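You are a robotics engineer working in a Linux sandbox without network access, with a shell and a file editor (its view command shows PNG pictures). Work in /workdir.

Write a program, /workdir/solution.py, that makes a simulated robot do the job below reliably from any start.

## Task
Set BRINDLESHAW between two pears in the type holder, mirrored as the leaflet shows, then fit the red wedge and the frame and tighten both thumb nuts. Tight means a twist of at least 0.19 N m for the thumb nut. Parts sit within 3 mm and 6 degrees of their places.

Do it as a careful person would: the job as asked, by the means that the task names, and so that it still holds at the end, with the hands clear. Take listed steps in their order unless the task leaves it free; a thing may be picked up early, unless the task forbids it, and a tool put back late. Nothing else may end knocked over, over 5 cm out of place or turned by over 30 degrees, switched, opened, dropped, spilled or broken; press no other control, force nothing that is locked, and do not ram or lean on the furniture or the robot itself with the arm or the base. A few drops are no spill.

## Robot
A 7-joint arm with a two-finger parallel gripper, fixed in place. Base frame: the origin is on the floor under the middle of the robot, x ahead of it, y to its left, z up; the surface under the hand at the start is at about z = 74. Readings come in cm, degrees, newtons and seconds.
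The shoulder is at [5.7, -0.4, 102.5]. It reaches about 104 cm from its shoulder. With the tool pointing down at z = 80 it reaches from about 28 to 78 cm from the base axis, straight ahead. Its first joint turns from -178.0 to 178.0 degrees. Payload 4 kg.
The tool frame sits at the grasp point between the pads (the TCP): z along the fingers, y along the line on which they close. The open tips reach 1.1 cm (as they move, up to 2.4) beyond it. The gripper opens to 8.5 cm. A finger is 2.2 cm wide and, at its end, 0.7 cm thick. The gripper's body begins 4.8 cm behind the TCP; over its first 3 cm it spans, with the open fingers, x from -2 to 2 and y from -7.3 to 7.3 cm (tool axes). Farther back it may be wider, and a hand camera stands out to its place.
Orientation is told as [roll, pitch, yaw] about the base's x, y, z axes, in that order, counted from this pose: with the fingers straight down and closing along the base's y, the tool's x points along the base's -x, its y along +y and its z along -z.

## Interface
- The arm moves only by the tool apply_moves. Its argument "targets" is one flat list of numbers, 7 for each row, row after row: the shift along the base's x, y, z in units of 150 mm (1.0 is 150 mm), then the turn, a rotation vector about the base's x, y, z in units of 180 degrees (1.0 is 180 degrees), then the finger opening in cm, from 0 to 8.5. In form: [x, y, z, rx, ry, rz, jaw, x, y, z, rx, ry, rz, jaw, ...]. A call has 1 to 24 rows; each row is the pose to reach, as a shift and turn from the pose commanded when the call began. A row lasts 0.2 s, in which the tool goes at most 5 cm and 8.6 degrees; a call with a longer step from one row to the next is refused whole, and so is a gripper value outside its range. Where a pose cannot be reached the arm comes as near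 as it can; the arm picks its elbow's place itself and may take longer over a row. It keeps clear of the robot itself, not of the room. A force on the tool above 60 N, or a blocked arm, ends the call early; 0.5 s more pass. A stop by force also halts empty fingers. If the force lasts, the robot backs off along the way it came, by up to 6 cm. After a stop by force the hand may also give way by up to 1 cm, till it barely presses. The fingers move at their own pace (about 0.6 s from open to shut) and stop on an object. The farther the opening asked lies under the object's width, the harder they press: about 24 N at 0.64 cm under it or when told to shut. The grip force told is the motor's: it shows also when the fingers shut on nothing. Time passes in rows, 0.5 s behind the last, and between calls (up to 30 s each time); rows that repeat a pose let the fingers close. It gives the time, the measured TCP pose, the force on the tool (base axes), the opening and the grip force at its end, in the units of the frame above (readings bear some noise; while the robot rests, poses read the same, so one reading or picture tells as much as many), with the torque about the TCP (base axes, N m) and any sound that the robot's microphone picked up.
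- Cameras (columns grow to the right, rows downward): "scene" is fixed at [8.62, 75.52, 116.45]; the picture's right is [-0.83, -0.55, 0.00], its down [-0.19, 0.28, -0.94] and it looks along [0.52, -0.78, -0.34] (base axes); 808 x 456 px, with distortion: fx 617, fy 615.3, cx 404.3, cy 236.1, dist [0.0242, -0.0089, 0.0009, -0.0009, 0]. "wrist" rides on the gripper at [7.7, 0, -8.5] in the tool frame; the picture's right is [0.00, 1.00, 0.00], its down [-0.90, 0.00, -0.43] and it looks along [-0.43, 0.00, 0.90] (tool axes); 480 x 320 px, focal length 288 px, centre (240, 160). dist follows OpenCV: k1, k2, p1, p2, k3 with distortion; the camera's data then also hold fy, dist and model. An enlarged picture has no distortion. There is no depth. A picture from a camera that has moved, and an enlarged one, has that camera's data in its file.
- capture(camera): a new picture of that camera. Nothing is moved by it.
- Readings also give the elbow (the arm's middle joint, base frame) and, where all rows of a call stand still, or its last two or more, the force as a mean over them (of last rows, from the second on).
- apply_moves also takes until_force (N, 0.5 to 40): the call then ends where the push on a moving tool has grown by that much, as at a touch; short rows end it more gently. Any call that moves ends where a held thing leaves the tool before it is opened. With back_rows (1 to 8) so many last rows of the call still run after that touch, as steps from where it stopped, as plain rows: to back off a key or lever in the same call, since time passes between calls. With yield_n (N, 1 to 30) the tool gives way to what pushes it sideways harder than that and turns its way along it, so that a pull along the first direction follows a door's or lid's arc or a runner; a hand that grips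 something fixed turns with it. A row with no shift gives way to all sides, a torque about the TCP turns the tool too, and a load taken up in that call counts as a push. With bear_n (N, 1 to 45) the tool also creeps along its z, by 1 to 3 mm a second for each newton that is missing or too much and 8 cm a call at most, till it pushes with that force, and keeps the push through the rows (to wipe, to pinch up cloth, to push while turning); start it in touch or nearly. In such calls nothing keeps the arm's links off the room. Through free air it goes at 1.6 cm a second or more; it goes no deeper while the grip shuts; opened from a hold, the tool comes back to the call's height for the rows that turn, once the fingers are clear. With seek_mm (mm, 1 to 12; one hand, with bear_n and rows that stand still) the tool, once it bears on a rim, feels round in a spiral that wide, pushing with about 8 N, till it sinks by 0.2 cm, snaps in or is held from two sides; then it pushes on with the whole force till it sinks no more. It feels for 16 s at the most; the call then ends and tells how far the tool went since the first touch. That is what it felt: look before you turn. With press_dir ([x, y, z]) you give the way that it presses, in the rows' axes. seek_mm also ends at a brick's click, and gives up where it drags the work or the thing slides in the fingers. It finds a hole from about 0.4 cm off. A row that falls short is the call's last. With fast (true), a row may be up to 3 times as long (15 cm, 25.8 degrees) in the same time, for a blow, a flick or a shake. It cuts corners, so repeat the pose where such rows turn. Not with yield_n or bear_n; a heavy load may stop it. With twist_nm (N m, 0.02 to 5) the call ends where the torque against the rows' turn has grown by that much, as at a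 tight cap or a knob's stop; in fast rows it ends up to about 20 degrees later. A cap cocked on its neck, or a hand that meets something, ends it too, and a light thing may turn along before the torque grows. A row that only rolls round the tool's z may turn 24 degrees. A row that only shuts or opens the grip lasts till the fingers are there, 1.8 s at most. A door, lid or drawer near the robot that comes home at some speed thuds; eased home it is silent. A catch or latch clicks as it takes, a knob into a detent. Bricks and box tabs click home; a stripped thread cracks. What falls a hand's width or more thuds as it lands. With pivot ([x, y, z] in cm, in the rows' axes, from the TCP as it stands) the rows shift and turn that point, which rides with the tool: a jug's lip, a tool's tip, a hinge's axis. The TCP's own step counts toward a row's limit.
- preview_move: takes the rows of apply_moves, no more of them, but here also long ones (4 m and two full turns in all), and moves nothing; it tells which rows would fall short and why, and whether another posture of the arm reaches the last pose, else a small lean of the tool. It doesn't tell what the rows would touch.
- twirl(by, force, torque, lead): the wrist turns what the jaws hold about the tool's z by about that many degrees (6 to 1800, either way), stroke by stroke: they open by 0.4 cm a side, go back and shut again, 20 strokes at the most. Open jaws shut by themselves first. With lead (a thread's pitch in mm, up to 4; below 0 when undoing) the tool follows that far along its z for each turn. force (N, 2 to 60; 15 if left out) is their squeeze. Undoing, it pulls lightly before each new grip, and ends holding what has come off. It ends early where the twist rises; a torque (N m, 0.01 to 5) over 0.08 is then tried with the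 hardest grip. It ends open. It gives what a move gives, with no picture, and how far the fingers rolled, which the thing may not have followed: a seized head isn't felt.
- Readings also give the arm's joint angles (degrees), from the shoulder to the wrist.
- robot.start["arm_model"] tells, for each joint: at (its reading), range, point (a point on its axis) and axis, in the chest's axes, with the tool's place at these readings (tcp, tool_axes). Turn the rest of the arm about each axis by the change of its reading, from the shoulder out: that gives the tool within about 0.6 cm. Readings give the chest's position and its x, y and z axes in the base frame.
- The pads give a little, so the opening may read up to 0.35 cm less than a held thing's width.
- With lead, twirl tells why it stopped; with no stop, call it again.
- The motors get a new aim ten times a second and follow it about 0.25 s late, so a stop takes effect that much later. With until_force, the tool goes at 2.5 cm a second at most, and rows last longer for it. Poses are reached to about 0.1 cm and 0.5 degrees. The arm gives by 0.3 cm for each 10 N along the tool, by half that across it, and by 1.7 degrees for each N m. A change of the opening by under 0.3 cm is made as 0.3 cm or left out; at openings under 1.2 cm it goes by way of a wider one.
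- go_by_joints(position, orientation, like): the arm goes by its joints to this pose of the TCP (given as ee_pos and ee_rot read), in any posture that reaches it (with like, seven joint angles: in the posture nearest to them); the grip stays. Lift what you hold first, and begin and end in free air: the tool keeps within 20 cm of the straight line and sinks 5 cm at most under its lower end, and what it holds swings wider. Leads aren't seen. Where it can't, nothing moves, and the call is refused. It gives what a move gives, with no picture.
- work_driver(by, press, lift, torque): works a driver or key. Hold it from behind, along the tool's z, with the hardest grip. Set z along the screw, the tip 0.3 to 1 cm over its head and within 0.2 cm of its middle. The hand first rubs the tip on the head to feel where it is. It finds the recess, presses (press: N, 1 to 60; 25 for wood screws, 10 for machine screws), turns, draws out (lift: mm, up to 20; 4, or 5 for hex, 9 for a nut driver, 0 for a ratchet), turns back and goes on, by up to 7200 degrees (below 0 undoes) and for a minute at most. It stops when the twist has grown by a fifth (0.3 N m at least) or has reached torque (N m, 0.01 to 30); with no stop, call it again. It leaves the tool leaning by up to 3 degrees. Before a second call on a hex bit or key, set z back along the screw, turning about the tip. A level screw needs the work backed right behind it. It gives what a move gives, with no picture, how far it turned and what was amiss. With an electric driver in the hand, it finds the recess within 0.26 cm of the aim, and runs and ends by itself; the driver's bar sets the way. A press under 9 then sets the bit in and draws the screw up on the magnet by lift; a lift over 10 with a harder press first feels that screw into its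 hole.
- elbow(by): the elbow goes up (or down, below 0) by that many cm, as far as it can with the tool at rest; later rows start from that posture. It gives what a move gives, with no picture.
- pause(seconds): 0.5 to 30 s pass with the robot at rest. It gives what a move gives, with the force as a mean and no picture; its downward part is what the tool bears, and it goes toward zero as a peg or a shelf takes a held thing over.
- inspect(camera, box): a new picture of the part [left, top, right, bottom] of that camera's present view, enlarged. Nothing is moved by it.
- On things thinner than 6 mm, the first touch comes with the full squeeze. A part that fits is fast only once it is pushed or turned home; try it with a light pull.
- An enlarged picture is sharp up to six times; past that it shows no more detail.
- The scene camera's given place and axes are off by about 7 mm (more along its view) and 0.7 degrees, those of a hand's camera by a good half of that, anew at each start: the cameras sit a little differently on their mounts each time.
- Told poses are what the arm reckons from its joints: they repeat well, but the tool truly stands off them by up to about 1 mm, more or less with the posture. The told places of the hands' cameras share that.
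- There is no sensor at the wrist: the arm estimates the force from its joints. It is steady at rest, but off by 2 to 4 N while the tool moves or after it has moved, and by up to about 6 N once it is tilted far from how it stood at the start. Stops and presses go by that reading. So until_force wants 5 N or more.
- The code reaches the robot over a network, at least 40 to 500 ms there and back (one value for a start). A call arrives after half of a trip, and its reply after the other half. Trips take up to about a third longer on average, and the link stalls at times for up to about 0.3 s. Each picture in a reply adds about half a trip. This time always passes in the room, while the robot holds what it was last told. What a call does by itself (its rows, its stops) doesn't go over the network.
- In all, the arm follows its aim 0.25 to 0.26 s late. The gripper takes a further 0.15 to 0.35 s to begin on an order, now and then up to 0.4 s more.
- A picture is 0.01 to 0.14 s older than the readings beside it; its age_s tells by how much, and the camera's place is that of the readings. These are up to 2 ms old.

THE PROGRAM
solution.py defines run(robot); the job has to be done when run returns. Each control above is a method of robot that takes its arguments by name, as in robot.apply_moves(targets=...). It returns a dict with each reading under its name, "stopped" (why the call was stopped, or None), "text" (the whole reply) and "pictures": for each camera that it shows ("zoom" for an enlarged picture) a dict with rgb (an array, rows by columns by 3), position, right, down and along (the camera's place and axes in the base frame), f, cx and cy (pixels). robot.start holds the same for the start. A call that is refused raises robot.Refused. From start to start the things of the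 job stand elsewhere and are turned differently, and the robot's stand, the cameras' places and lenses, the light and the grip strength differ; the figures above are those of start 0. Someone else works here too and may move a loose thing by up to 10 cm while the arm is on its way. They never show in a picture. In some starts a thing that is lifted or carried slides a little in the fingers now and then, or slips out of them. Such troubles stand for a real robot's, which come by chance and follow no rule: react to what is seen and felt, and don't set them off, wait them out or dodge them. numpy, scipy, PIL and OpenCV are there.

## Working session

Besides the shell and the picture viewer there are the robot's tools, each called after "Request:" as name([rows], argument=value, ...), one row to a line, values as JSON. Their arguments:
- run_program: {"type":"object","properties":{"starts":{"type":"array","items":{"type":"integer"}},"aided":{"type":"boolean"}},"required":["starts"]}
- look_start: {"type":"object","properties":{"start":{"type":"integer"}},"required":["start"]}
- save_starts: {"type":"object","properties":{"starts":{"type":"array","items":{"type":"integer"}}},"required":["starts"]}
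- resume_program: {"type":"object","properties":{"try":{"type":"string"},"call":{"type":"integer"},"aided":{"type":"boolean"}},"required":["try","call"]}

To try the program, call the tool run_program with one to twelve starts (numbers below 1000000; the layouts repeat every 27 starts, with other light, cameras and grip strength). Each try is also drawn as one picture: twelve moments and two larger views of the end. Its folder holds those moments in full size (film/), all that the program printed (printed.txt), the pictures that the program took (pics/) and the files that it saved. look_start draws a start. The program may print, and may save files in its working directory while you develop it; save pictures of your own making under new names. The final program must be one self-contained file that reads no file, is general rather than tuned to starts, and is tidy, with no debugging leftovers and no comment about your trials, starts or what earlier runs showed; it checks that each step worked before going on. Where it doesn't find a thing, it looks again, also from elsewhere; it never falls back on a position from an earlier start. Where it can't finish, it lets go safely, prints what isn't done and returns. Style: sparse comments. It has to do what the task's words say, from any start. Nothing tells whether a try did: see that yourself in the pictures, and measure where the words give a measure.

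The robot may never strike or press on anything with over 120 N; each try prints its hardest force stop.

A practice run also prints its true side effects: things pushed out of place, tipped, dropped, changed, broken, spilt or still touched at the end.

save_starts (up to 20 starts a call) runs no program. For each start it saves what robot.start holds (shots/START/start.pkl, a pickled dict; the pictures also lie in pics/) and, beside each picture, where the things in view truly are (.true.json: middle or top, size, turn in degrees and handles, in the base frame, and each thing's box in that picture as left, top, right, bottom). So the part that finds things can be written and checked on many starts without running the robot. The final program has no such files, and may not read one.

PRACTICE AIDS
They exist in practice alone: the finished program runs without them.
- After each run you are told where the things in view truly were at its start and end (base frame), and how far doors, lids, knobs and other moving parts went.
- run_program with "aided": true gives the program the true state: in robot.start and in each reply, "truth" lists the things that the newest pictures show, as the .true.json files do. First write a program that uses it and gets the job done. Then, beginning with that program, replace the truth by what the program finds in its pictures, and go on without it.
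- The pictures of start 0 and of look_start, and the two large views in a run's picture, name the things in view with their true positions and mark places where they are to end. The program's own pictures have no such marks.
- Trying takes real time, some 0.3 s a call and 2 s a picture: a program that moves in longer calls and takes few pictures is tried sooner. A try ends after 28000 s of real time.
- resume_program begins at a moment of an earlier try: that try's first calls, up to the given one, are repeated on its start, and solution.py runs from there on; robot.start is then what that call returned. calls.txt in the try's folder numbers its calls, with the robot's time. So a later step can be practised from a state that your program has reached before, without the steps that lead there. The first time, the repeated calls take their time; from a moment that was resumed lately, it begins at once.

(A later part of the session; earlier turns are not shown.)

```bash
cd /workdir && cat runs/019_start2/log.txt | head -150; echo ------; cat runs/019_start2/printed.txt | head -40
```

```text
calibrated 12 0.912156862745098
holder [ 51.59 -10.02  76.54 -90.01  -0.     0.  ] [ 0.17  0.09 -0.07  0.35  0.14 -0.22] [1.   1.01 0.99] horizon [200. 200. 200. 200. 200.  89.  85.  82.  80.  80.  79.  79.  79.  80.  82. 200. 200. 200. 200. 200.]
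seen nut(43,59) nut(44,54) nut(53,48) nut(56,46) nut(32,74) nut(54,73) nut(70,62) nut(70,60) nut(31,48) nut(34,47) nut(31,46) nut(28,46) nut(63,29) nut(65,28) B(62,17) S(57,20) D(52,22) *(59,25) I(54,27) A(56,32) nut(50,57) nut(47,56) nut(81,44) O(64,22) H(67,28) W(62,30) nut(66,20) nut(61,37) nut(70,0) frame(61,-8) nut(36,2) nut(62,2) M(54,-35) R(48,-34) nut(71,-24) nut(28,-12) nut(25,-14) nut(28,-16) nut(25,-16) nut(28,-17) nut(25,-18) nut(25,-20) wedge(42,-38) *(46,-45) L(47,-40) T(43,-33) nut(43,-24) nut(41,-25) nut(41,-26) nut(43,-28) nut(43,-30) nut(77,-31) nut(41,-32) N(51,-47) E(53,-41) nut(17,-24) nut(15,-25) nut(17,-28) nut(15,-29) nut(17,-30) nut(15,-31) nut(19,-32) nut(60,-40) nut(63,-41) nut(25,-41) nut(64,-42) nut(58,-42) nut(64,-44) nut(60,-44) nut(22,-47) nut(22,-49) nut(25,-50)
crowding [0.1 0.1 0.1 0.1 0.1 0.1 0.1 0.1]
examine * [59.09 24.99 74.3  77.64 -0.    0.  ] 1.0
crowding [0.1 0.1 0.1 0.1 0.1 0.1 0.1 0.1]
gripped * 1.99 31.8 True [58.99 24.51 77.56 77.64  0.    0.  ] [-2.4, -1.5, -0.8] 80.7
TROUBLE * left the fingers 87.1 [ 52.84  -8.6   82.62 238.     0.3    0.  ] ['chest axes: [[1.0, 0.0, 0.0], [0.0, 1.0, 0.0], [0.0, 0.0, 1.0]]', 'stopped in row 20: the held thing left the tool; the commanded pose is now the measured one']
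crowding [0.43 0.43 0.28 0.43 0.26 0.42 0.3  0.43]
examine * [  52.78   -7.77   76.39 -127.53   -0.      0.  ] 1.0
crowding [0.43 0.43 0.3  0.43 0.29 0.43 0.31 0.43]
crowding [0.43 0.43 0.3  0.43 0.29 0.43 0.31 0.43]
examine * [  52.8    -7.78   76.62 -127.61   -0.      0.  ] 1.0
crowding [0.43 0.43 0.31 0.44 0.3  0.44 0.32 0.43]
gripped * 1.37 25.0 False [ 52.02  -7.17  79.83 142.39  35.     0.  ] [-1.0, -1.2, -1.4] 100.3
held * [-0.02  0.04 -0.01 -0.25 -0.03 -0.02] 1.05 tight 1.0  108.2
 bring 1.0 True [-0.04 -0.03  1.02 -0.13  0.06 -0.03] [-2.0, -2.3, -0.9]
 bring -0.5 False [ 0.03 -0.02  0.09 -0.23  0.06 -0.03] [-2.0, -2.1, 0.1]
crowding [0.1 0.1 0.1 0.1 0.1 0.1 0.1]
examine * [ 40.54 -10.13  74.05 -58.94  -0.     0.  ] 0.8
crowding [0.1 0.1 0.1 0.1 0.1 0.1 0.1]
gripped * 1.99 31.8 True [ 40.29  -9.71  77.31 301.06   0.     0.  ] [-3.2, -2.6, -1.0] 134.0
held * [-0.02 -0.04 -0.08  0.17 -0.43  0.03] 1.0 tight 0.95  137.4
 bring 2.9 True [-0.05 -0.05  2.89  0.48 -0.03  0.03] [-2.6, -0.7, -2.4]
 bring 1.0 True [-0.06 -0.05  0.99  0.48  0.07  0.13] [-2.8, -4.3, -1.4]
 bring 0.15 False [-0.05 -0.13  0.46  0.38  0.07  0.03] [-2.4, -2.0, 0.1]
TROUBLE * does not go into the slot 142.4 [ 51.5  -18.92  79.73 270.2    0.5    0.  ] ['chest axes: [[1.0, 0.0, 0.0], [0.0, 1.0, 0.0], [0.0, 0.0, 1.0]]', "stopped in row 6: the force on the tool changed by as much as was asked; the commanded pose now lies on the row's line, as far along as the tool got"]
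held * [ 0.02 -0.02  0.02 -0.25 -0.07  0.11] 1.05 tight 1.0  147.2
 bring 1.0 True [-0.02 -0.02  1.01 -0.08 -0.1  -0.06] [-1.6, -1.7, -0.7]
 bring -0.5 False [-0.02 -0.05  0.22 -0.08 -0.1  -0.06] [-1.5, 0.0, -0.8]
crowding [0.1 0.1 0.1 0.1 0.1]
examine * [ 40.62 -10.01  74.02 166.02  -0.     0.  ] 0.83
crowding [0.1 0.1 0.1 0.1 0.1]
gripped * 1.99 31.7 True [ 41.1  -10.13  77.28 166.02   0.     0.  ] [-1.3, -1.9, -1.7] 164.2
held * [ 0.13  0.02 -0.   -0.05 -0.6   0.05] 1.04 tight 0.99  169.4
 bring 2.9 True [ 0.09 -0.01  2.86  0.06 -0.1   0.05] [-3.4, -1.1, -0.6]
 bring 1.0 True [ 0.05  0.03  0.96  0.16 -0.1   0.05] [-2.9, -1.4, 0.2]
 bring 0.15 True [ 0.06 -0.05  0.1   0.06 -0.1  -0.05] [-3.3, -0.4, 0.6]
 bring 0.15 True [-0.01 -0.04  0.12  0.16 -0.   -0.15] [-4.7, -0.4, 0.3]
 bring -0.5 False [ 0.04 -0.04  0.1   0.16 -0.1   0.05] [-2.6, -1.3, 0.4]
set * [ 0.   -0.06  0.   -0.13 -0.    0.  ] 1.0
crowding [0.1 0.1 0.1 0.1 0.1 0.1 0.1 0.1]
examine B [ 61.75  17.28  74.34 -14.41  -0.     0.  ] 1.0
crowding [0.1 0.1 0.1 0.1 0.1 0.1 0.1 0.1]
gripped B 1.99 31.6 True [ 61.36  17.38  77.59 345.59   0.     0.  ] [-3.1, -0.8, -0.9] 195.5
held B [-0.1   0.02 -0.02  0.08 -0.08 -0.05] 1.05 tight 1.0  200.1
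 bring 2.9 True [ 0.03  0.06  2.9   0.19  0.12 -0.05] [-1.9, -0.8, -0.5]
 bring 1.0 True [-0.02  0.02  1.01  0.19  0.12 -0.05] [-3.8, -2.1, -0.8]
 bring 0.15 True [ 0.02 -0.04  0.36  0.09  0.12 -0.05] [-6.0, -2.1, 2.8]
 bring 0.15 True [-0.1  -0.06  0.09  0.19  0.12 -0.25] [-6.3, -0.7, -1.8]
 bring -0.5 False [-0.   -0.04 -0.06  0.19  0.12 -0.05] [-4.8, -1.1, -2.1]
set B [ 0.03 -0.06  0.   -0.41 -0.    0.  ] 1.0
crowding [0.1 0.1 0.1 0.1 0.1 0.1 0.1 0.1]
examine R [  48.27  -34.03   74.35 -105.11   -0.      0.  ] 0.89
crowding [0.1 0.1 0.1 0.1 0.1 0.1 0.1 0.1]
gripped R 1.99 31.8 True [ 48.37 -33.66  77.61 254.89   0.     0.  ] [-3.2, -2.5, -0.4] 226.7
held R [ 0.04  0.08  0.01 -0.25 -0.04  0.07] 1.05 tight 1.0  230.4
 bring 2.9 True [-0.02  0.07  2.9  -0.55  0.06  0.17] [-2.7, -0.8, -1.4]
 bring 1.0 True [ 0.02  0.07  1.   -0.55  0.06  0.17] [-2.6, -1.6, -1.6]
 bring 0.15 False [ 0.04  0.02  0.43 -0.55  0.06  0.17] [-3.2, -1.3, 0.2]
TROUBLE R does not go into the slot 235.4 [ 51.52 -16.    79.61 269.7    0.1    0.1 ] ['chest axes: [[1.0, 0.0, 0.0], [0.0, 1.0, 0.0], [0.0, 0.0, 1.0]]', "stopped in row 6: the force on the tool changed by as much as was asked; the commanded pose now lies on the row's line, as far along as the tool got"]
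held R [-0.08 -0.16  0.03  0.63  0.18  0.11] 1.05 tight 1.0  240.1
 bring 1.0 True [-0.04 -0.05  1.04 -0.01  0.24  0.18] [-2.6, -1.9, -0.9]
 bring -0.5 False [-0.02  0.    0.05 -0.01  0.23  0.28] [-2.4, -1.0, -1.5]
crowding [0.1 0.1 0.1 0.1 0.1]
examine R [ 40.55 -10.07  73.95 165.47  -0.     0.  ] 0.9
crowding [0.1 0.1 0.1 0.1 0.1]
gripped R 1.99 32.0 True [ 40.92 -10.17  77.21 165.47   0.     0.  ] [-2.1, -1.9, -0.7] 257.3
held R [ 0.08 -0.05 -0.02 -0.14 -0.3   0.09] 1.05 tight 1.0  262.5
 bring 2.9 True [ 0.02 -0.03  2.9   0.07 -0.3  -0.01] [-2.8, -0.6, -0.2]
 bring 1.0 True [ 0.02 -0.04  0.98  0.07 -0.3  -0.01] [-2.1, -1.6, -1.4]
 bring 0.15 False [ 0.03 -0.13  0.38 -0.13 -0.2  -0.31] [-2.0, -1.4, -2.9]
 bring 0.15 True [-0.05 -0.11  0.17 -0.13  0.   -0.01] [-5.4, -0.5, -1.2]
 bring -0.5 False [-0.02 -0.12 -0.02 -0.13  0.   -0.21] [-4.8, -0.8, -0.5]
set R [-0.04 -0.07  0.   -0.07 -0.    0.  ] 1.0
crowding [0.1 0.1 0.1 0.1 0.1 0.1 0.1 0.1]
examine I [53.8  27.33 74.29 60.17 -0.    0.  ] 0.98
crowding [0.1 0.1 0.1 0.1 0.1 0.1 0.1 0.1]
gripped I 1.99 32.8 True [ 54.17  27.96  77.55 240.17   0.     0.  ] [-3.8, -0.7, -1.2] 286.1
held I [ 0.13  0.15  0.05 -0.34 -0.43 -0.06] 1.05 tight 1.0  290.7
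 bring 2.9 True [ 0.07  0.12  2.96  0.26 -0.13  0.54] [-2.4, -2.0, -0.5]
 bring 1.0 True [ 0.01  0.17  1.04  0.26 -0.13  0.44] [-0.5, -0.6, -0.5]
 bring 0.15 False [ 0.11  0.12  0.49  0.26 -0.13  0.44] [-3.4, -1.3, -1.4]
TROUBLE I does not go into the slot 295.6 [ 51.52 -14.38  79.64 270.6    0.3    0.5 ] ['chest axes: [[1.0, 0.0, 0.0], [0.0, 1.0, 0.0], [0.0, 0.0, 1.0]]', "stopped in row 6: the force on the tool changed by as much as was asked; the commanded pose now lies on the row's line, as far along as the tool got"]
held I [-0.09 -0.21  0.03  0.23 -0.49  0.08] 1.0 tight 0.77 SLID 300.4
 bring 1.0 True [ 0.03  0.04  0.94 -0.3   0.08  0.11] [-3.4, -2.8, -0.1]
 bring -0.5 False [-0.   -0.01  0.09 -0.2   0.08  0.11] [-3.2, -2.2, -0.6]
crowding [0.1 0.1 0.1 0.1 0.1]
examine I [ 40.67 -10.03  73.96 165.62  -0.     0.  ] 0.86
crowding [0.1 0.1 0.1 0.1 0.1]
gripped I 1.99 31.8 True [ 39.96  -9.85  77.21 165.62   0.     0.  ] [-4.6, -1.4, -0.4] 317.3
TROUBLE a move ended early: out of reach 321.9 [ 49.36 -10.53  82.6  105.1   -0.2    0.1 ] ['chest position: [-0.01, -0.0, 102.48]', 'chest axes: [[1.0, 0.0, 0.0], [0.0, 1.0, 0.0], [0.0, 0.0, 1.0]]']
held I [-0.1   0.06  0.06 -0.45  0.24 -0.08] 1.05 tight 1.0  325.5
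 bring 1.0 True [-0.07 -0.06  1.02 -0.28  0.04  0.02] [-2.8, -2.6, -0.8]
 bring -0.5 False [-0.02  0.    0.04 -0.28  0.04  0.02] [-2.6, -3.2, 0.6]
crowding [0.1 0.1 0.1 0.1 0.1]
examine I [ 40.65 -10.06  73.95 166.3   -0.     0.  ] 0.94
crowding [0.1 0.1 0.1 0.1 0.1]
gripped I 1.99 32.2 True [ 39.94  -9.88  77.2  166.3    0.     0.  ] [-2.7, -1.7, -0.3] 342.9
TROUBLE a move ended early: out of reach 347.0 [ 49.32 -10.5   82.54 104.8   -0.1   -0.3 ] ['chest position: [-0.01, -0.0, 102.48]', 'chest axes: [[1.0, 0.0, 0.0], [0.0, 1.0, 0.0], [0.0, 0.0, 1.0]]']
held I [ 0.08  0.06 -0.18 -0.2   0.93 -0.05] 1.04 tight 0.99  350.6
 bring 1.0 True [ 0.05 -0.01  1.07  0.06 -0.37  0.06] [-3.7, -1.5, -0.1]
 bring -0.5 False [-0.    0.02  0.17  0.16 -0.37  0.06] [-4.3, -1.5, 0.6]
crowding [0.1 0.1 0.1 0.1 0.1]
examine I [ 40.54 -10.03  73.93 166.27  -0.     0.  ] 0.93
crowding [0.1  0.11 0.11 0.1  0.1 ]
gripped I 1.99 31.7 True [ 39.83  -9.86  77.19 166.27   0.     0.  ] [-3.7, -1.3, 0.3] 367.8
TROUBLE a move ended early: out of reach 372.0 [ 49.23 -10.53  82.6  105.    -0.3    0.  ] ['chest position: [-0.01, -0.0, 102.48]', 'chest axes: [[1.0, 0.0, 0.0], [0.0, 1.0, 0.0], [0.0, 0.0, 1.0]]']
held I [-0.04  0.13  0.07 -0.1  -0.03 -0.1 ] 1.05 tight 1.0  375.7
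 bring 1.0 True [ 0.02  0.06  1.   -0.04 -0.23 -0.2 ] [-4.0, -0.8, 0.9]
 bring -0.5 False [ 0.02  0.1   0.01 -0.04 -0.23 -0.2 ] [-3.7, -1.8, 2.0]
crowding [0.1 0.1 0.1 0.1 0.1]
examine I [ 40.64 -10.03  73.94 165.9   -0.     0.  ] 0.95
crowding [0.1 0.1 0.1 0.1 0.1]
gripped I 1.99 32.1 True [ 39.93  -9.86  77.19 165.9    0.     0.  ] [-2.5, -1.5, 0.6] 393.1
TROUBLE a move ended early: out of reach 397.2 [ 49.22 -10.51  82.53 105.3   -0.4   -0.1 ] ['chest position: [-0.01, -0.0, 102.48]', 'chest axes: [[1.0, 0.0, 0.0], [0.0, 1.0, 0.0], [0.0, 0.0, 1.0]]']
held I [-0.01 -0.    0.05 -0.22 -0.3  -0.03] 1.05 tight 1.0  400.8
 bring 1.0 True [ 0.05 -0.03  1.05 -0.06 -0.6  -0.03] [-3.3, -1.0, 0.5]
 bring -0.5 False [ 0.03 -0.02  0.01 -0.16 -0.2  -0.13] [-2.3, -0.9, -0.4]
------
Trying again: * left the fingers
Trying again: * does not go into the slot
Trying again: R does not go into the slot
Trying again: I does not go into the slot
Trying again: a move ended early: out of reach
Trying again: a move ended early: out of reach
Trying again: a move ended early: out of reach
Trying again: a move ended early: out of reach
Not finished: a step failed five times
```

```bash
cd /workdir && cat part2.py
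```

```text
class Job:
    # Points on the outside of the gripper, its camera and the wrist, in the hand's axes.
    HULL = np.array([[x, side * y, z] for side in (-1, 1) for x, y, z in (
        (2, 6.8, 5), (-2, 6.8, 5), (-10.3, 2.5, 8), (3.3, 3.3, 10), (-9, 4.5, 18))])

    def __init__(self, robot):
        self.robot, self.arm, self.reader = robot, Arm(robot), Reader()
        self.table, self.holder = TABLE_GUESS, None
        self.horizon = np.full(360, 200.0)  # by bearing, how far off the leaflets' feet stand
        self.sightings = []
        self.held = self.grip = self.held_width = None
        self.fitted = []

    # Getting about

    def clear(self, hand):
        """Whether this pose is in reach and keeps off the leaflets, which lean back."""
        points = transform(hand, self.HULL)
        room = self.horizon[np.round(bearing(points.T)).astype(int)]
        room = room + 0.33 * (points[:, 2] - self.table) - 0.5
        return self.arm.reaches(hand) and (np.hypot(*points.T[:2]) < room).all()

    def carry_height(self):
        return self.table + PLATE_HEIGHT + 2.8

    def travel(self, hand, jaw=None):
        """To a pose over the table, keeping within reach and off the leaflets."""
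        start, goal = self.arm.aim.copy(), unwound(hand)
        stops = [goal]
        if not all(self.clear(pose(*start + k * (goal - start))) for k in np.arange(1, 20) / 20):
            radius = min(58, self.horizon.min() - 12)
            ends = [np.r_[radius * heading(bearing(aim))[:2], aim[2:]] for aim in (start, goal)]
            middle = (ends[0] + ends[1]) / 2
            middle[:2] = radius * heading(bearing(middle))[:2]
            stops = [ends[0], middle, ends[1], goal]
        for stop in stops:
            self.checked(self.arm.go(stop, jaw, rest=2 if stop is goal else 0))

    def checked(self, arrived):
        if self.held and self.arm.reading["width"] < self.held_width - 0.4:
            raise Trouble(f"{self.held.name} left the fingers")
        if not arrived:
            raise Trouble(f"a move ended early: {self.arm.reading['stopped'] or 'out of reach'}")

    def rise(self):
        low = self.carry_height() + 3.5 - self.arm.aim[2]
        if low > 0:
            self.arm.shift([0, 0, low], step=2)

    # Looking

    def look_down(self, point, height):
        """Brings the camera over a point, or as near to that as it gets."""
        point = np.r_[point[:2], self.table]
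        for share in np.linspace(0, 1, 25):
            hand = camera_above(point + share * (np.r_[55 * heading(bearing(point))[:2], self.table] - point), height)
            if self.clear(hand):
                break
        self.travel(hand, None if self.held else 8.5)

    def sweep(self, bearings, radius):
        views = []
        if abs(bearing(self.arm.aim) - bearings[0]) > abs(bearing(self.arm.aim) - bearings[-1]):
            bearings = bearings[::-1]
        for angle in bearings:
            self.look_down(radius * heading(angle), 47)
            views += [self.arm.picture(), self.arm.enlarged([120, 0, 360, 160]),
                      self.arm.enlarged([120, 125, 360, 285])]
        return views

    def survey(self):
        """Finds the holder, calibrates the camera on it and notes where things lie."""
        start = self.arm.aim
        self.arm.go(np.r_[start[:2] * 45 / np.hypot(*start[:2]), max(start[2], 104), start[3:]], 8.5)
        for radius, angle in ((radius, angle) for radius in (50, 58, 44) for angle in (-12, 14, -38)):
            self.look_down(radius * heading(angle), 47)
            view = self.arm.picture()
            shares = view.rgb / (view.rgb.mean(-1, keepdims=True) + 1e-3)
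            self.arm.tint *= np.median(shares[:200], axis=(0, 1))
            if any(self.measure_holder(T)
                   for _, T, _ in find_bars(view, "holder", self.table + PLATE_HEIGHT)):
                break
        else:
            raise Stuck("the type holder was not found")
        self.look_down(self.holder[:3, 3], 47)
        views = self.sweep(np.arange(-54, 49, 17), 61)
        for view in views[::3]:
            self.note_leaflets(view)
        for view in views:
            self.note(view)
        print('DBG holder', numbers(self.holder), numbers(self.arm.mount), self.arm.tint, 'horizon', self.horizon[np.arange(-50, 50, 5)].round())  #DBG
        print('DBG seen', ' '.join(f'{n}({T[0,3]:.0f},{T[1,3]:.0f})' for n, T, q in self.sightings))  #DBG

    def measure_holder(self, rough):
        if wrap(numbers(rough)[3] - bearing(rough[:, 3])) > 0:
            rough = rough @ pose(yaw=180)
        views = []
        stances = [(0, 0, 7), (0, 30, -7), (-90, 30, -7), (-90, 0, 7), (-180, 0, 7), (-180, 30, -7)]
        for side in (-1, 1):
            end = transform(rough, [13 * side, 0, 0])
            for yaw, pitch, aside in stances[::-side]:
                camera = pose(*end, numbers(rough)[3] + yaw, pitch - CAMERA_TILT) @ pose(0, aside * side, 18)
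                hand = camera @ pose(pitch=CAMERA_TILT) @ pose(*-np.array(CAMERA_PLACE))
                if self.clear(hand):
                    self.travel(hand)
                    views.append(self.arm.picture(end, 8))
        if len(views) < 8:
            return False
        mount, holder, quality = calibrate(views, rough)
        print('DBG calibrated', len(views), quality)  #DBG
        if quality < 0.85:
            return False
        self.arm.mount, self.holder, self.table = mount, holder, holder[2, 3] - PLATE_HEIGHT
        return True

    def note_leaflets(self, view):
        """They are the large white things behind the holder."""
        if abs(view.pose[1, 3] - self.holder[1, 3]) > 36:
            return
        plan = Plan(view, self.table, 0.2)
        low, high = plan.rgb.min(-1), plan.rgb.max(-1)
        grey = low > 0.84 * high
        white = np.uint8(grey & (low > 1.6 * np.median(low[grey])))
        count, labels = cv2.connectedComponents(cv2.morphologyEx(white, cv2.MORPH_OPEN, plan.disc(0.5)))
        for label in range(1, count):
            points = plan.points(np.argwhere(labels == label)[:, ::-1])
            behind = transform(np.linalg.inv(self.holder), points)[:, 1].min() > 12
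            if behind and np.ptp(points, axis=0).max() > 6:
                np.minimum.at(self.horizon, np.round(bearing(points.T)).astype(int),
                              np.hypot(*points.T[:2]))

    def detect(self, view, names, floor=None):
        """Name, rough pose and likeness of the loose parts in a picture."""
        floor = self.table + TRAY_FLOOR if floor is None else floor
        found = []
        if set(names) & set(FACES):
            found += self.reader.find(view, floor)
        if "wedge" in names:
            found += find_wedges(view, floor)
        if "nut" in names:
            found += find_nuts(view, floor - TRAY_FLOOR)
        if "frame" in names:
            found += find_bars(view, "frame", floor + 1)
        return [(name, T, likeness) for name, T, likeness in found
                if name in names and np.hypot(*T[:2, 3]) < self.horizon[round(bearing(T[:, 3]))]
                and all(name != other or apart(T, place) > 1.5 for other, place in self.fitted)]

    def note(self, view):
        for sighting in self.detect(view, list(PARTS) if view.focal > 1.5 * FOCAL else ["frame"]):
            self.remember(*sighting)

    def remember(self, name, T, likeness=1.0):
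        rivals = [s for s in self.sightings if s[0] == name and apart(s[1], T) < 1.5 and likeness < 1]
        self.forget(name, T)
        self.sightings.insert(0, max([(name, T, likeness)] + rivals, key=lambda s: s[2]))

    def forget(self, name, T):
        self.sightings = [s for s in self.sightings if s[0] != name or apart(s[1], T) > 1.5]

    def glance(self, point):
        self.look_down(point, 40)
        self.note(self.arm.picture())
        for box in ([0, 10, 270, 190], [210, 10, 480, 190], [120, 125, 360, 285]):
            self.note(self.arm.enlarged(box))

    def candidates(self, name):
        """Where a part of this name may lie: first from memory, then from ever wider searches."""
        last = None
        for search in ("none", "near", 61, 48, 72):
            if search == "near" and last is not None:
                self.glance(last[:3, 3])
            elif not isinstance(search, str):
                for view in self.sweep(np.arange(-54, 49, 17), search):
                    self.note(view)
            for _ in range(4):
                known = [T for seen, T, _ in self.sightings if seen == name]
                if not known:
                    break
                last = known[0]
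                self.forget(name, last)
                yield last

    def examine(self, part, rough):
        """The exact pose of a part that should lie under the fingers, or None."""
        if part.name == "frame":
            view, found, reach = self.arm.enlarged([100, 0, 380, 187]), [rough], 0.6
        else:
            view, reach = self.arm.picture(part.top(rough), 5), 0.3
            floor = rough[2, 3] + TRAY_FLOOR * (part.name == "nut")
            found = [T for _, T, _ in self.detect(view, [part.name], floor)] + [rough]
        for guess in found:
            turns = range(0, 180, 30) if part.name == "wedge" else (0,)
            slack = (0.4, 0.4, 0.3, 8 * bool(part.turn), 0, 0)
            T, quality = max((fit([view], part, guess @ pose(yaw=yaw), slack, reach) for yaw in turns),
                             key=lambda result: result[1])
            if quality > 0.65:
                if part.name in "NS":
                    T = right_way_up(self.arm.picture(part.top(T), 2.5), part, T)
                print('DBG examine', part.name, numbers(T), round(quality, 2))  #DBG
                return T
        print('DBG examine failed', part.name, numbers(rough), len(found), quality)  #DBG
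        return None

    def held_pose(self, view=None):
        """The pose of what the fingers hold, as the camera shows it."""
        part, hand = self.held, self.arm.hand()
        if view is None and part.name == "frame":
            view = self.arm.enlarged([100, 0, 380, 187])
        elif view is None:
            view = self.arm.picture(transform(hand @ self.grip, [0, 0, 0.7 * part.height]), 4.5)
        turn = bool(part.turn)
        T, quality = fit([view], part, hand @ self.grip, (0.05, 0.05, 0.05, 0.5 * turn, 0.3, 0.2), 0.2)
        best = T, quality + 0.05
        for x, z, pitch in [(0, 0, 0)] + [(x, z, pitch) for x in (0, -0.4, 0.4, -0.8, 0.8)
                                          for z in (0, -0.5) for pitch in (0, -15, 15)]:
            guess = hand @ pose(x, 0, z - 2, 0, pitch) @ pose(z=2) @ self.grip
            slack = (0.4, 0.1, 0.3, 1.0 * turn, 5, 0.3)
            best = max(best, fit([view], part, guess, slack, 0.3), key=lambda result: result[1])
            if best[1] > 0.8:
                break
        print('DBG held', part.name, numbers(relative(self.grip, relative(hand, best[0]))), round(best[1], 2), 'tight', round(quality, 2), 'SLID' * bool(quality + 0.05 < best[1]), self.arm.reading['time_s'])  #DBG
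        if best[1] < 0.5:
            raise Trouble(f"{part.name} is not seen in the fingers")
        self.grip = relative(hand, best[0])
        return best[0]

    # Taking and putting down

    def working_grasps(self, part, T):
        """Upright grasps from which a part can be fitted, the best first."""
        height = part.tips + tip_reach(part.depth)
        if part.name == "nut":
            out = bearing(T[:, 3]) - numbers(T)[3]
            return [T @ pose(z=height, yaw=out + yaw)
                    for yaw in (180, 150, 210, 120, 240, 90, 270, 60, 300, 30, 330)]
        if part.name == "frame":
            # Off its middle, so that the camera sees an end of the window.
            return [T @ pose(yaw=yaw) @ pose(-3.5, 0, height) for yaw in (0, 180)]
        # The pads stay behind the face that will meet the line.
        grasps = [pose(min(0, part.width / 2 - 0.08 - PAD_HALF), 0, height, yaw) for yaw in (0, 180)]
        return [T @ grasp for grasp in grasps]

    def fetching_grasps(self, part, T):
        """Grasps for parts that are hemmed in, too far off or too near a leaflet."""
        out = bearing(T[:, 3]) + 180 - numbers(T)[3]
        grasps = []
        if part.name == "frame":
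            options = []
        elif part.name == "nut":
            options = [(out + yaw, part.depth) for yaw in (0, -25, 25, -50, 50)]
        else:
            options = sorted(((yaw, part.width if yaw % 180 else part.depth)
                              for yaw in (0, 90, 180, 270)), key=lambda o: abs(wrap(o[0] - out)))[:2]
        for pitch in (CAMERA_TILT, 35, 0):
            for yaw, width in options:
                corner = pose(0.5, 0, 0.7 * part.tips, 0, pitch)
                grasps.append((T @ pose(yaw=yaw) @ corner @ pose(-PAD_HALF, 0, tip_reach(width)), width))
        return grasps

    def hover(self, hand, T):
        return lifted(hand, max(self.carry_height() - T[2, 3], 3))

    def plan_grasp(self, part, T, above):
        """Hand pose, width between the pads, and whether the part can be fitted from it."""
        if part.turn == 180 and abs(wrap(numbers(T)[3] - numbers(self.holder)[3])) > 90:
            T = T @ pose(yaw=180)
        options = [(hand, part.depth, True) for hand in self.working_grasps(part, T)]
        options += [(hand, width, False) for hand, width in self.fetching_grasps(part, T)]
        options = [(hand, width, working) for hand, width, working in options
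                   if abs(wrap(numbers(hand)[3] - bearing(hand[:, 3]))) > 20
                   and self.clear(hand) and self.clear(self.hover(hand, T))]
        if not options:
            raise Stuck(f"{part.name} is out of reach")

        def crowding(option):
            hand, width, _ = option
            feet = transform(hand, [[x, side * (width / 2 + y), -tip_reach(width)] for side in (-1, 1)
                                    for x in np.linspace(-1.3, 1.3, 9) for y in np.linspace(0.4, 1.6, 5)])
            feet[:, 2] = T[2, 3]
            return max(0.1, clutter(above, T[:3, 3], feet)) if part.name != "frame" else 0

        print('DBG crowding', np.array([crowding(o) for o in options]))  #DBG
        return T, *min(options, key=crowding)

    def approach(self, part, rough):
        """Brings the open hand over a part; gives its grasp, or None if the part is gone."""
        self.look_down(rough[:3, 3], 40 if part.name == "frame" else 26)
        above = self.arm.picture(part.top(rough), 40 if part.name == "frame" else 18)
        found = [T for _, T, _ in self.detect(above, [part.name])]
        if not found:
            print('DBG not seen from above', part.name, numbers(rough))  #DBG
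            return None
        T = min(found, key=lambda T: apart(T, rough))
        for _ in range(3):
            self.forget(part.name, T)
            T, hand, width, _ = self.plan_grasp(part, T, above)
            self.travel(self.hover(hand, T), width + 1.2)
            seen, T = T, self.examine(part, T)
            if T is None:
                self.remember(part.name, seen)
                return None
            plan = self.plan_grasp(part, T, above)
            off = numbers(relative(hand, plan[1]))
            if np.abs(off[:3]).max() < 1.2 and np.abs(off[3:]).max() < 10:
                return plan
        return None

    def find(self, part):
        for rough in self.candidates(part.name):
            plan = self.approach(part, rough)
            if plan:
                return plan
        raise Stuck(f"{part.name} was not found")

    def take(self, part):
        """Ends with the part lifted in a grasp from which it can be fitted."""
        for _ in range(3):
            T, hand, width, working = self.find(part)
            self.remember(part.name, T)
            self.checked(self.arm.adjust(lifted(hand, 2.2), jaw=width + 1.0, step=1.5, rest=0))
            self.checked(self.arm.adjust(hand, step=0.5, until_force=8))
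            reading = self.arm.set_jaw(width - 0.8)
            print('DBG gripped', part.name, reading, self.arm.reading['grasp_force'], working, self.arm.aim, self.arm.reading['wrist_force'], self.arm.reading['time_s'])  #DBG
            if abs(reading - width + 0.1) > 0.3:
                raise Trouble(f"the fingers did not close on {part.name}")
            self.forget(part.name, T)
            self.held, self.held_width, self.grip = part, reading, relative(hand, T)
            self.checked(self.arm.adjust(self.hover(hand, T), step=1.5))
            if working:
                return
            self.put_aside()
        raise Trouble(f"{part.name} could not be brought into reach")

    def facing(self, T, yaw):
        """Pose T turned so that the hand, with the held part there, has this yaw."""
        return T @ pose(yaw=yaw - numbers(T @ np.linalg.inv(self.grip))[3])

    def carry(self, T):
        """Brings the held part to hover over pose T."""
        self.travel(self.hover(T @ np.linalg.inv(self.grip), T))

    def bring(self, T, height, **options):
        """Moves the held part to this height over pose T; False if it touched something."""
        arrived = self.arm.adjust(lifted(T, height) @ np.linalg.inv(self.grip), **options)
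        self.checked(True)
        print('DBG  bring', round(height, 2), arrived, numbers(relative(T, pose(*self.arm.measured()) @ self.grip)), self.arm.reading['wrist_force'])  #DBG
        return arrived

    def height_over(self, T):
        return (pose(*self.arm.measured()) @ self.grip)[2, 3] - T[2, 3]

    def release(self):
        self.remember(self.held.name, self.arm.hand() @ self.grip)
        self.held = None
        self.arm.set_jaw(self.held_width + 1.0)

    def put_aside(self):
        """Stands the held part on the free table in front of the holder."""
        spots = [transform(self.holder, [x, -11, -PLATE_HEIGHT]) for x in (0, 7, -7, 13, -13)]
        spot = max(spots, key=lambda spot: min(
            [6] + [np.linalg.norm(spot[:2] - T[:2, 3]) for _, T, _ in self.sightings]))
        goals = [self.facing(pose(*spot), bearing(spot) + yaw) for yaw in (180, 225, 135, 270, 90)]
        if self.held.name == "frame":
            goals = [self.holder @ pose(0, -11, -PLATE_HEIGHT)]
        goal = max(goals, key=lambda T: self.clear(T @ np.linalg.inv(self.grip)))
        self.carry(goal)
        try:
            self.held_pose()
        except Trouble:
            pass
        self.bring(goal, 1.0, step=0.5, rest=0, until_force=7)
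        self.bring(goal, -0.5, step=0.15, until_force=5)
        self.release()
        self.rise()

    # The steps

    def place(self, index):
        return self.holder @ place_in_slot(index)

    def done_with(self, name, T):
        self.forget(name, T)
        self.fitted.append((name, T))

    def set_piece(self, index):
        part, goal = PARTS[LINE[index]], self.place(index)
        self.take(part)
        self.carry(goal @ pose(x=-4))
        self.held_pose()
        beside = goal @ pose(x=0 if part.name == "wedge" else -0.3)
        self.checked(self.bring(beside, 2.9, step=1.5))
        self.checked(self.bring(beside, 1.0, step=0.8, until_force=8))
        self.bring(beside, 0.15, step=0.2, until_force=7)
        if self.height_over(goal) > 0.42:
            raise Trouble(f"{part.name} does not go into the slot")
        self.bring(goal, 0.15, step=0.1, until_force=8)
        self.bring(goal, -0.5, step=0.1, until_force=5)
        self.release()
        self.arm.shift([0, 0, 3], step=1)
        view = self.arm.picture(part.top(goal), 4.5)
        T, quality = fit([view], part.face(), goal, (0.3, 0.1, 0, 3, 0, 0), 0.3)
        off = numbers(relative(goal, T))
        print('DBG set', part.name, off, round(quality, 2))  #DBG
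        if quality < 0.45 or abs(off[0]) > 0.2 or abs(off[1]) > 0.15:
            raise Trouble(f"{part.name} does not sit in its place")
        self.done_with(part.name, goal)

    def align_frame(self, nudge):
        """Steers the held frame over the line as the camera shows both; gives its goal."""
        goal, line = self.holder @ nudge, line_of_faces()
        for _ in range(4):
            self.checked(self.bring(goal, 2.0, step=0.3))
            view = self.arm.enlarged([6, 0, 474, 312])
            T, quality = fit([view], line, self.holder, (0.1, 0.1, 0, 0, 0, 0), 0.15)
            print('DBG line', numbers(relative(self.holder, T)), quality)  #DBG
            if quality > 0.5:
                goal = self.holder @ pose(y=relative(self.holder, T)[1, 3]) @ nudge
            off = numbers(relative(goal, self.held_pose(view)))
            print('DBG frame off', off)  #DBG
            if (np.abs(off[[0, 1, 3, 4]]) < [0.04, 0.02, 0.1, 0.5]).all():
                break
        return goal

    def fit_frame(self):
        self.take(PARTS["frame"])
        self.carry(self.holder)
        self.held_pose()
        for x, y, yaw in ((0, 0, 0), (0.04, 0, 0), (0, 0.03, 0), (0, -0.03, 0), (0, 0, 0.15),
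                          (0, 0, -0.15), (-0.06, 0, 0), (0.08, 0, 0), (0, 0.06, 0), (0, -0.06, 0)):
            goal = self.align_frame(pose(0.03 + x, y, 0, yaw))
            self.bring(goal, -0.4, step=0.15, until_force=7)
            if self.height_over(goal) < 0.2:
                break
            print('DBG frame blocked')  #DBG
            self.checked(self.arm.shift([0, 0, 2.4 - self.height_over(goal)], step=0.5))
            self.held_pose()
        else:
            raise Trouble("the frame does not go over the line")
        self.release()
        self.rise()
        self.done_with("frame", self.holder)

    def nut_height(self, seat, height):
        """How far over its seat the nut on a stud stands."""
        nut, guess = PARTS["nut"], lifted(seat, height)
        T, quality = fit([self.arm.picture(nut.top(guess), 5)], nut, guess,
                         (0.04, 0.04, 0.5, 0, 1, 1), 0.4)
        print('DBG nut', numbers(relative(seat, T)), round(quality, 2))  #DBG
        if quality < 0.5 or apart(T, seat) > 0.2 or lean(T) > 4:
            raise Trouble("the nut does not sit on its stud")
        return T[2, 3] - seat[2, 3]

    def fit_nut(self, side):
        nut = PARTS["nut"]
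        seat = self.holder @ pose(side * STUD_PLACE, 0, PARTS["frame"].height)
        self.take(nut)
        goal = self.facing(seat, bearing(seat[:, 3]) + 290)
        self.carry(lifted(goal, 1))
        self.held_pose()
        self.checked(self.bring(goal, 1.4, step=0.5))
        self.bring(goal, 0.2, step=0.15, until_force=6)
        height = self.height_over(goal)
        for k in range(1, 4):
            self.bring(goal @ pose(yaw=-70 * k), height - 0.1 - 0.02 * k, rest=0)
        self.release()

        def turn(height, **options):
            level = seat[2, 3] + height + 0.2 + tip_reach(nut.width)
            self.arm.go(np.r_[seat[:2, 3], level, self.arm.aim[3], 0, 0])
            return self.arm.twirl(**options)

        height = self.nut_height(seat, height)
        for _ in range(7):
            stopped = turn(height, by=1080, force=15, torque=0.15, lead=1.0)
            height = self.nut_height(seat, height - 0.1)
            if stopped and height < 0.15:
                break
        else:
            raise Stuck("a thumb nut does not run down")
        self.done_with("nut", seat)
        for _ in range(3):
            if turn(0, by=120, force=60, torque=0.4) or turn(0, by=90, force=60, torque=0.22):
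                break
        else:
            print("A thumb nut may not be tight: the fingers slip on it")
        self.rise()

    def attempt(self, step, *arguments):
        for _ in range(5):
            try:
                return step(*arguments)
            except Trouble as trouble:
                print(f"Trying again: {trouble}")
                print('DBG TROUBLE', trouble, self.arm.reading['time_s'], self.arm.aim, self.arm.reading['text'].split('\n')[-2:])  #DBG
                self.recover()
        raise Stuck("a step failed five times")

    def recover(self):
        if self.held and self.arm.reading["width"] > self.held_width - 0.4:
            self.rise()
            self.put_aside()
        elif self.held:
            self.remember(self.held.name, self.arm.hand() @ self.grip)
            self.held = None
        else:
            self.arm.set_jaw(self.arm.reading["width"] + 1)
        self.rise()

    def run(self):
        self.survey()
        import pickle; pickle.dump(dict(holder=self.holder, mount=self.arm.mount, tint=self.arm.tint, horizon=self.horizon, sightings=self.sightings, start={k: v for k, v in self.robot.start.items() if k != 'pictures'}), open('state.pkl', 'wb'))  #DBG
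        for index in range(len(LINE)):
            self.attempt(self.set_piece, index)
        self.attempt(self.fit_frame)
        for side in (1, -1):
            self.attempt(self.fit_nut, side)
        self.look_down(self.holder[:3, 3], 28)
        self.arm.picture()
        print("Done")


def run(robot):
    np.set_printoptions(precision=2, suppress=True, linewidth=200)  #DBG
    job = Job(robot)
    try:
        job.run()
    except (Stuck, Trouble) as reason:
        print(f"Not finished: {reason}")
```

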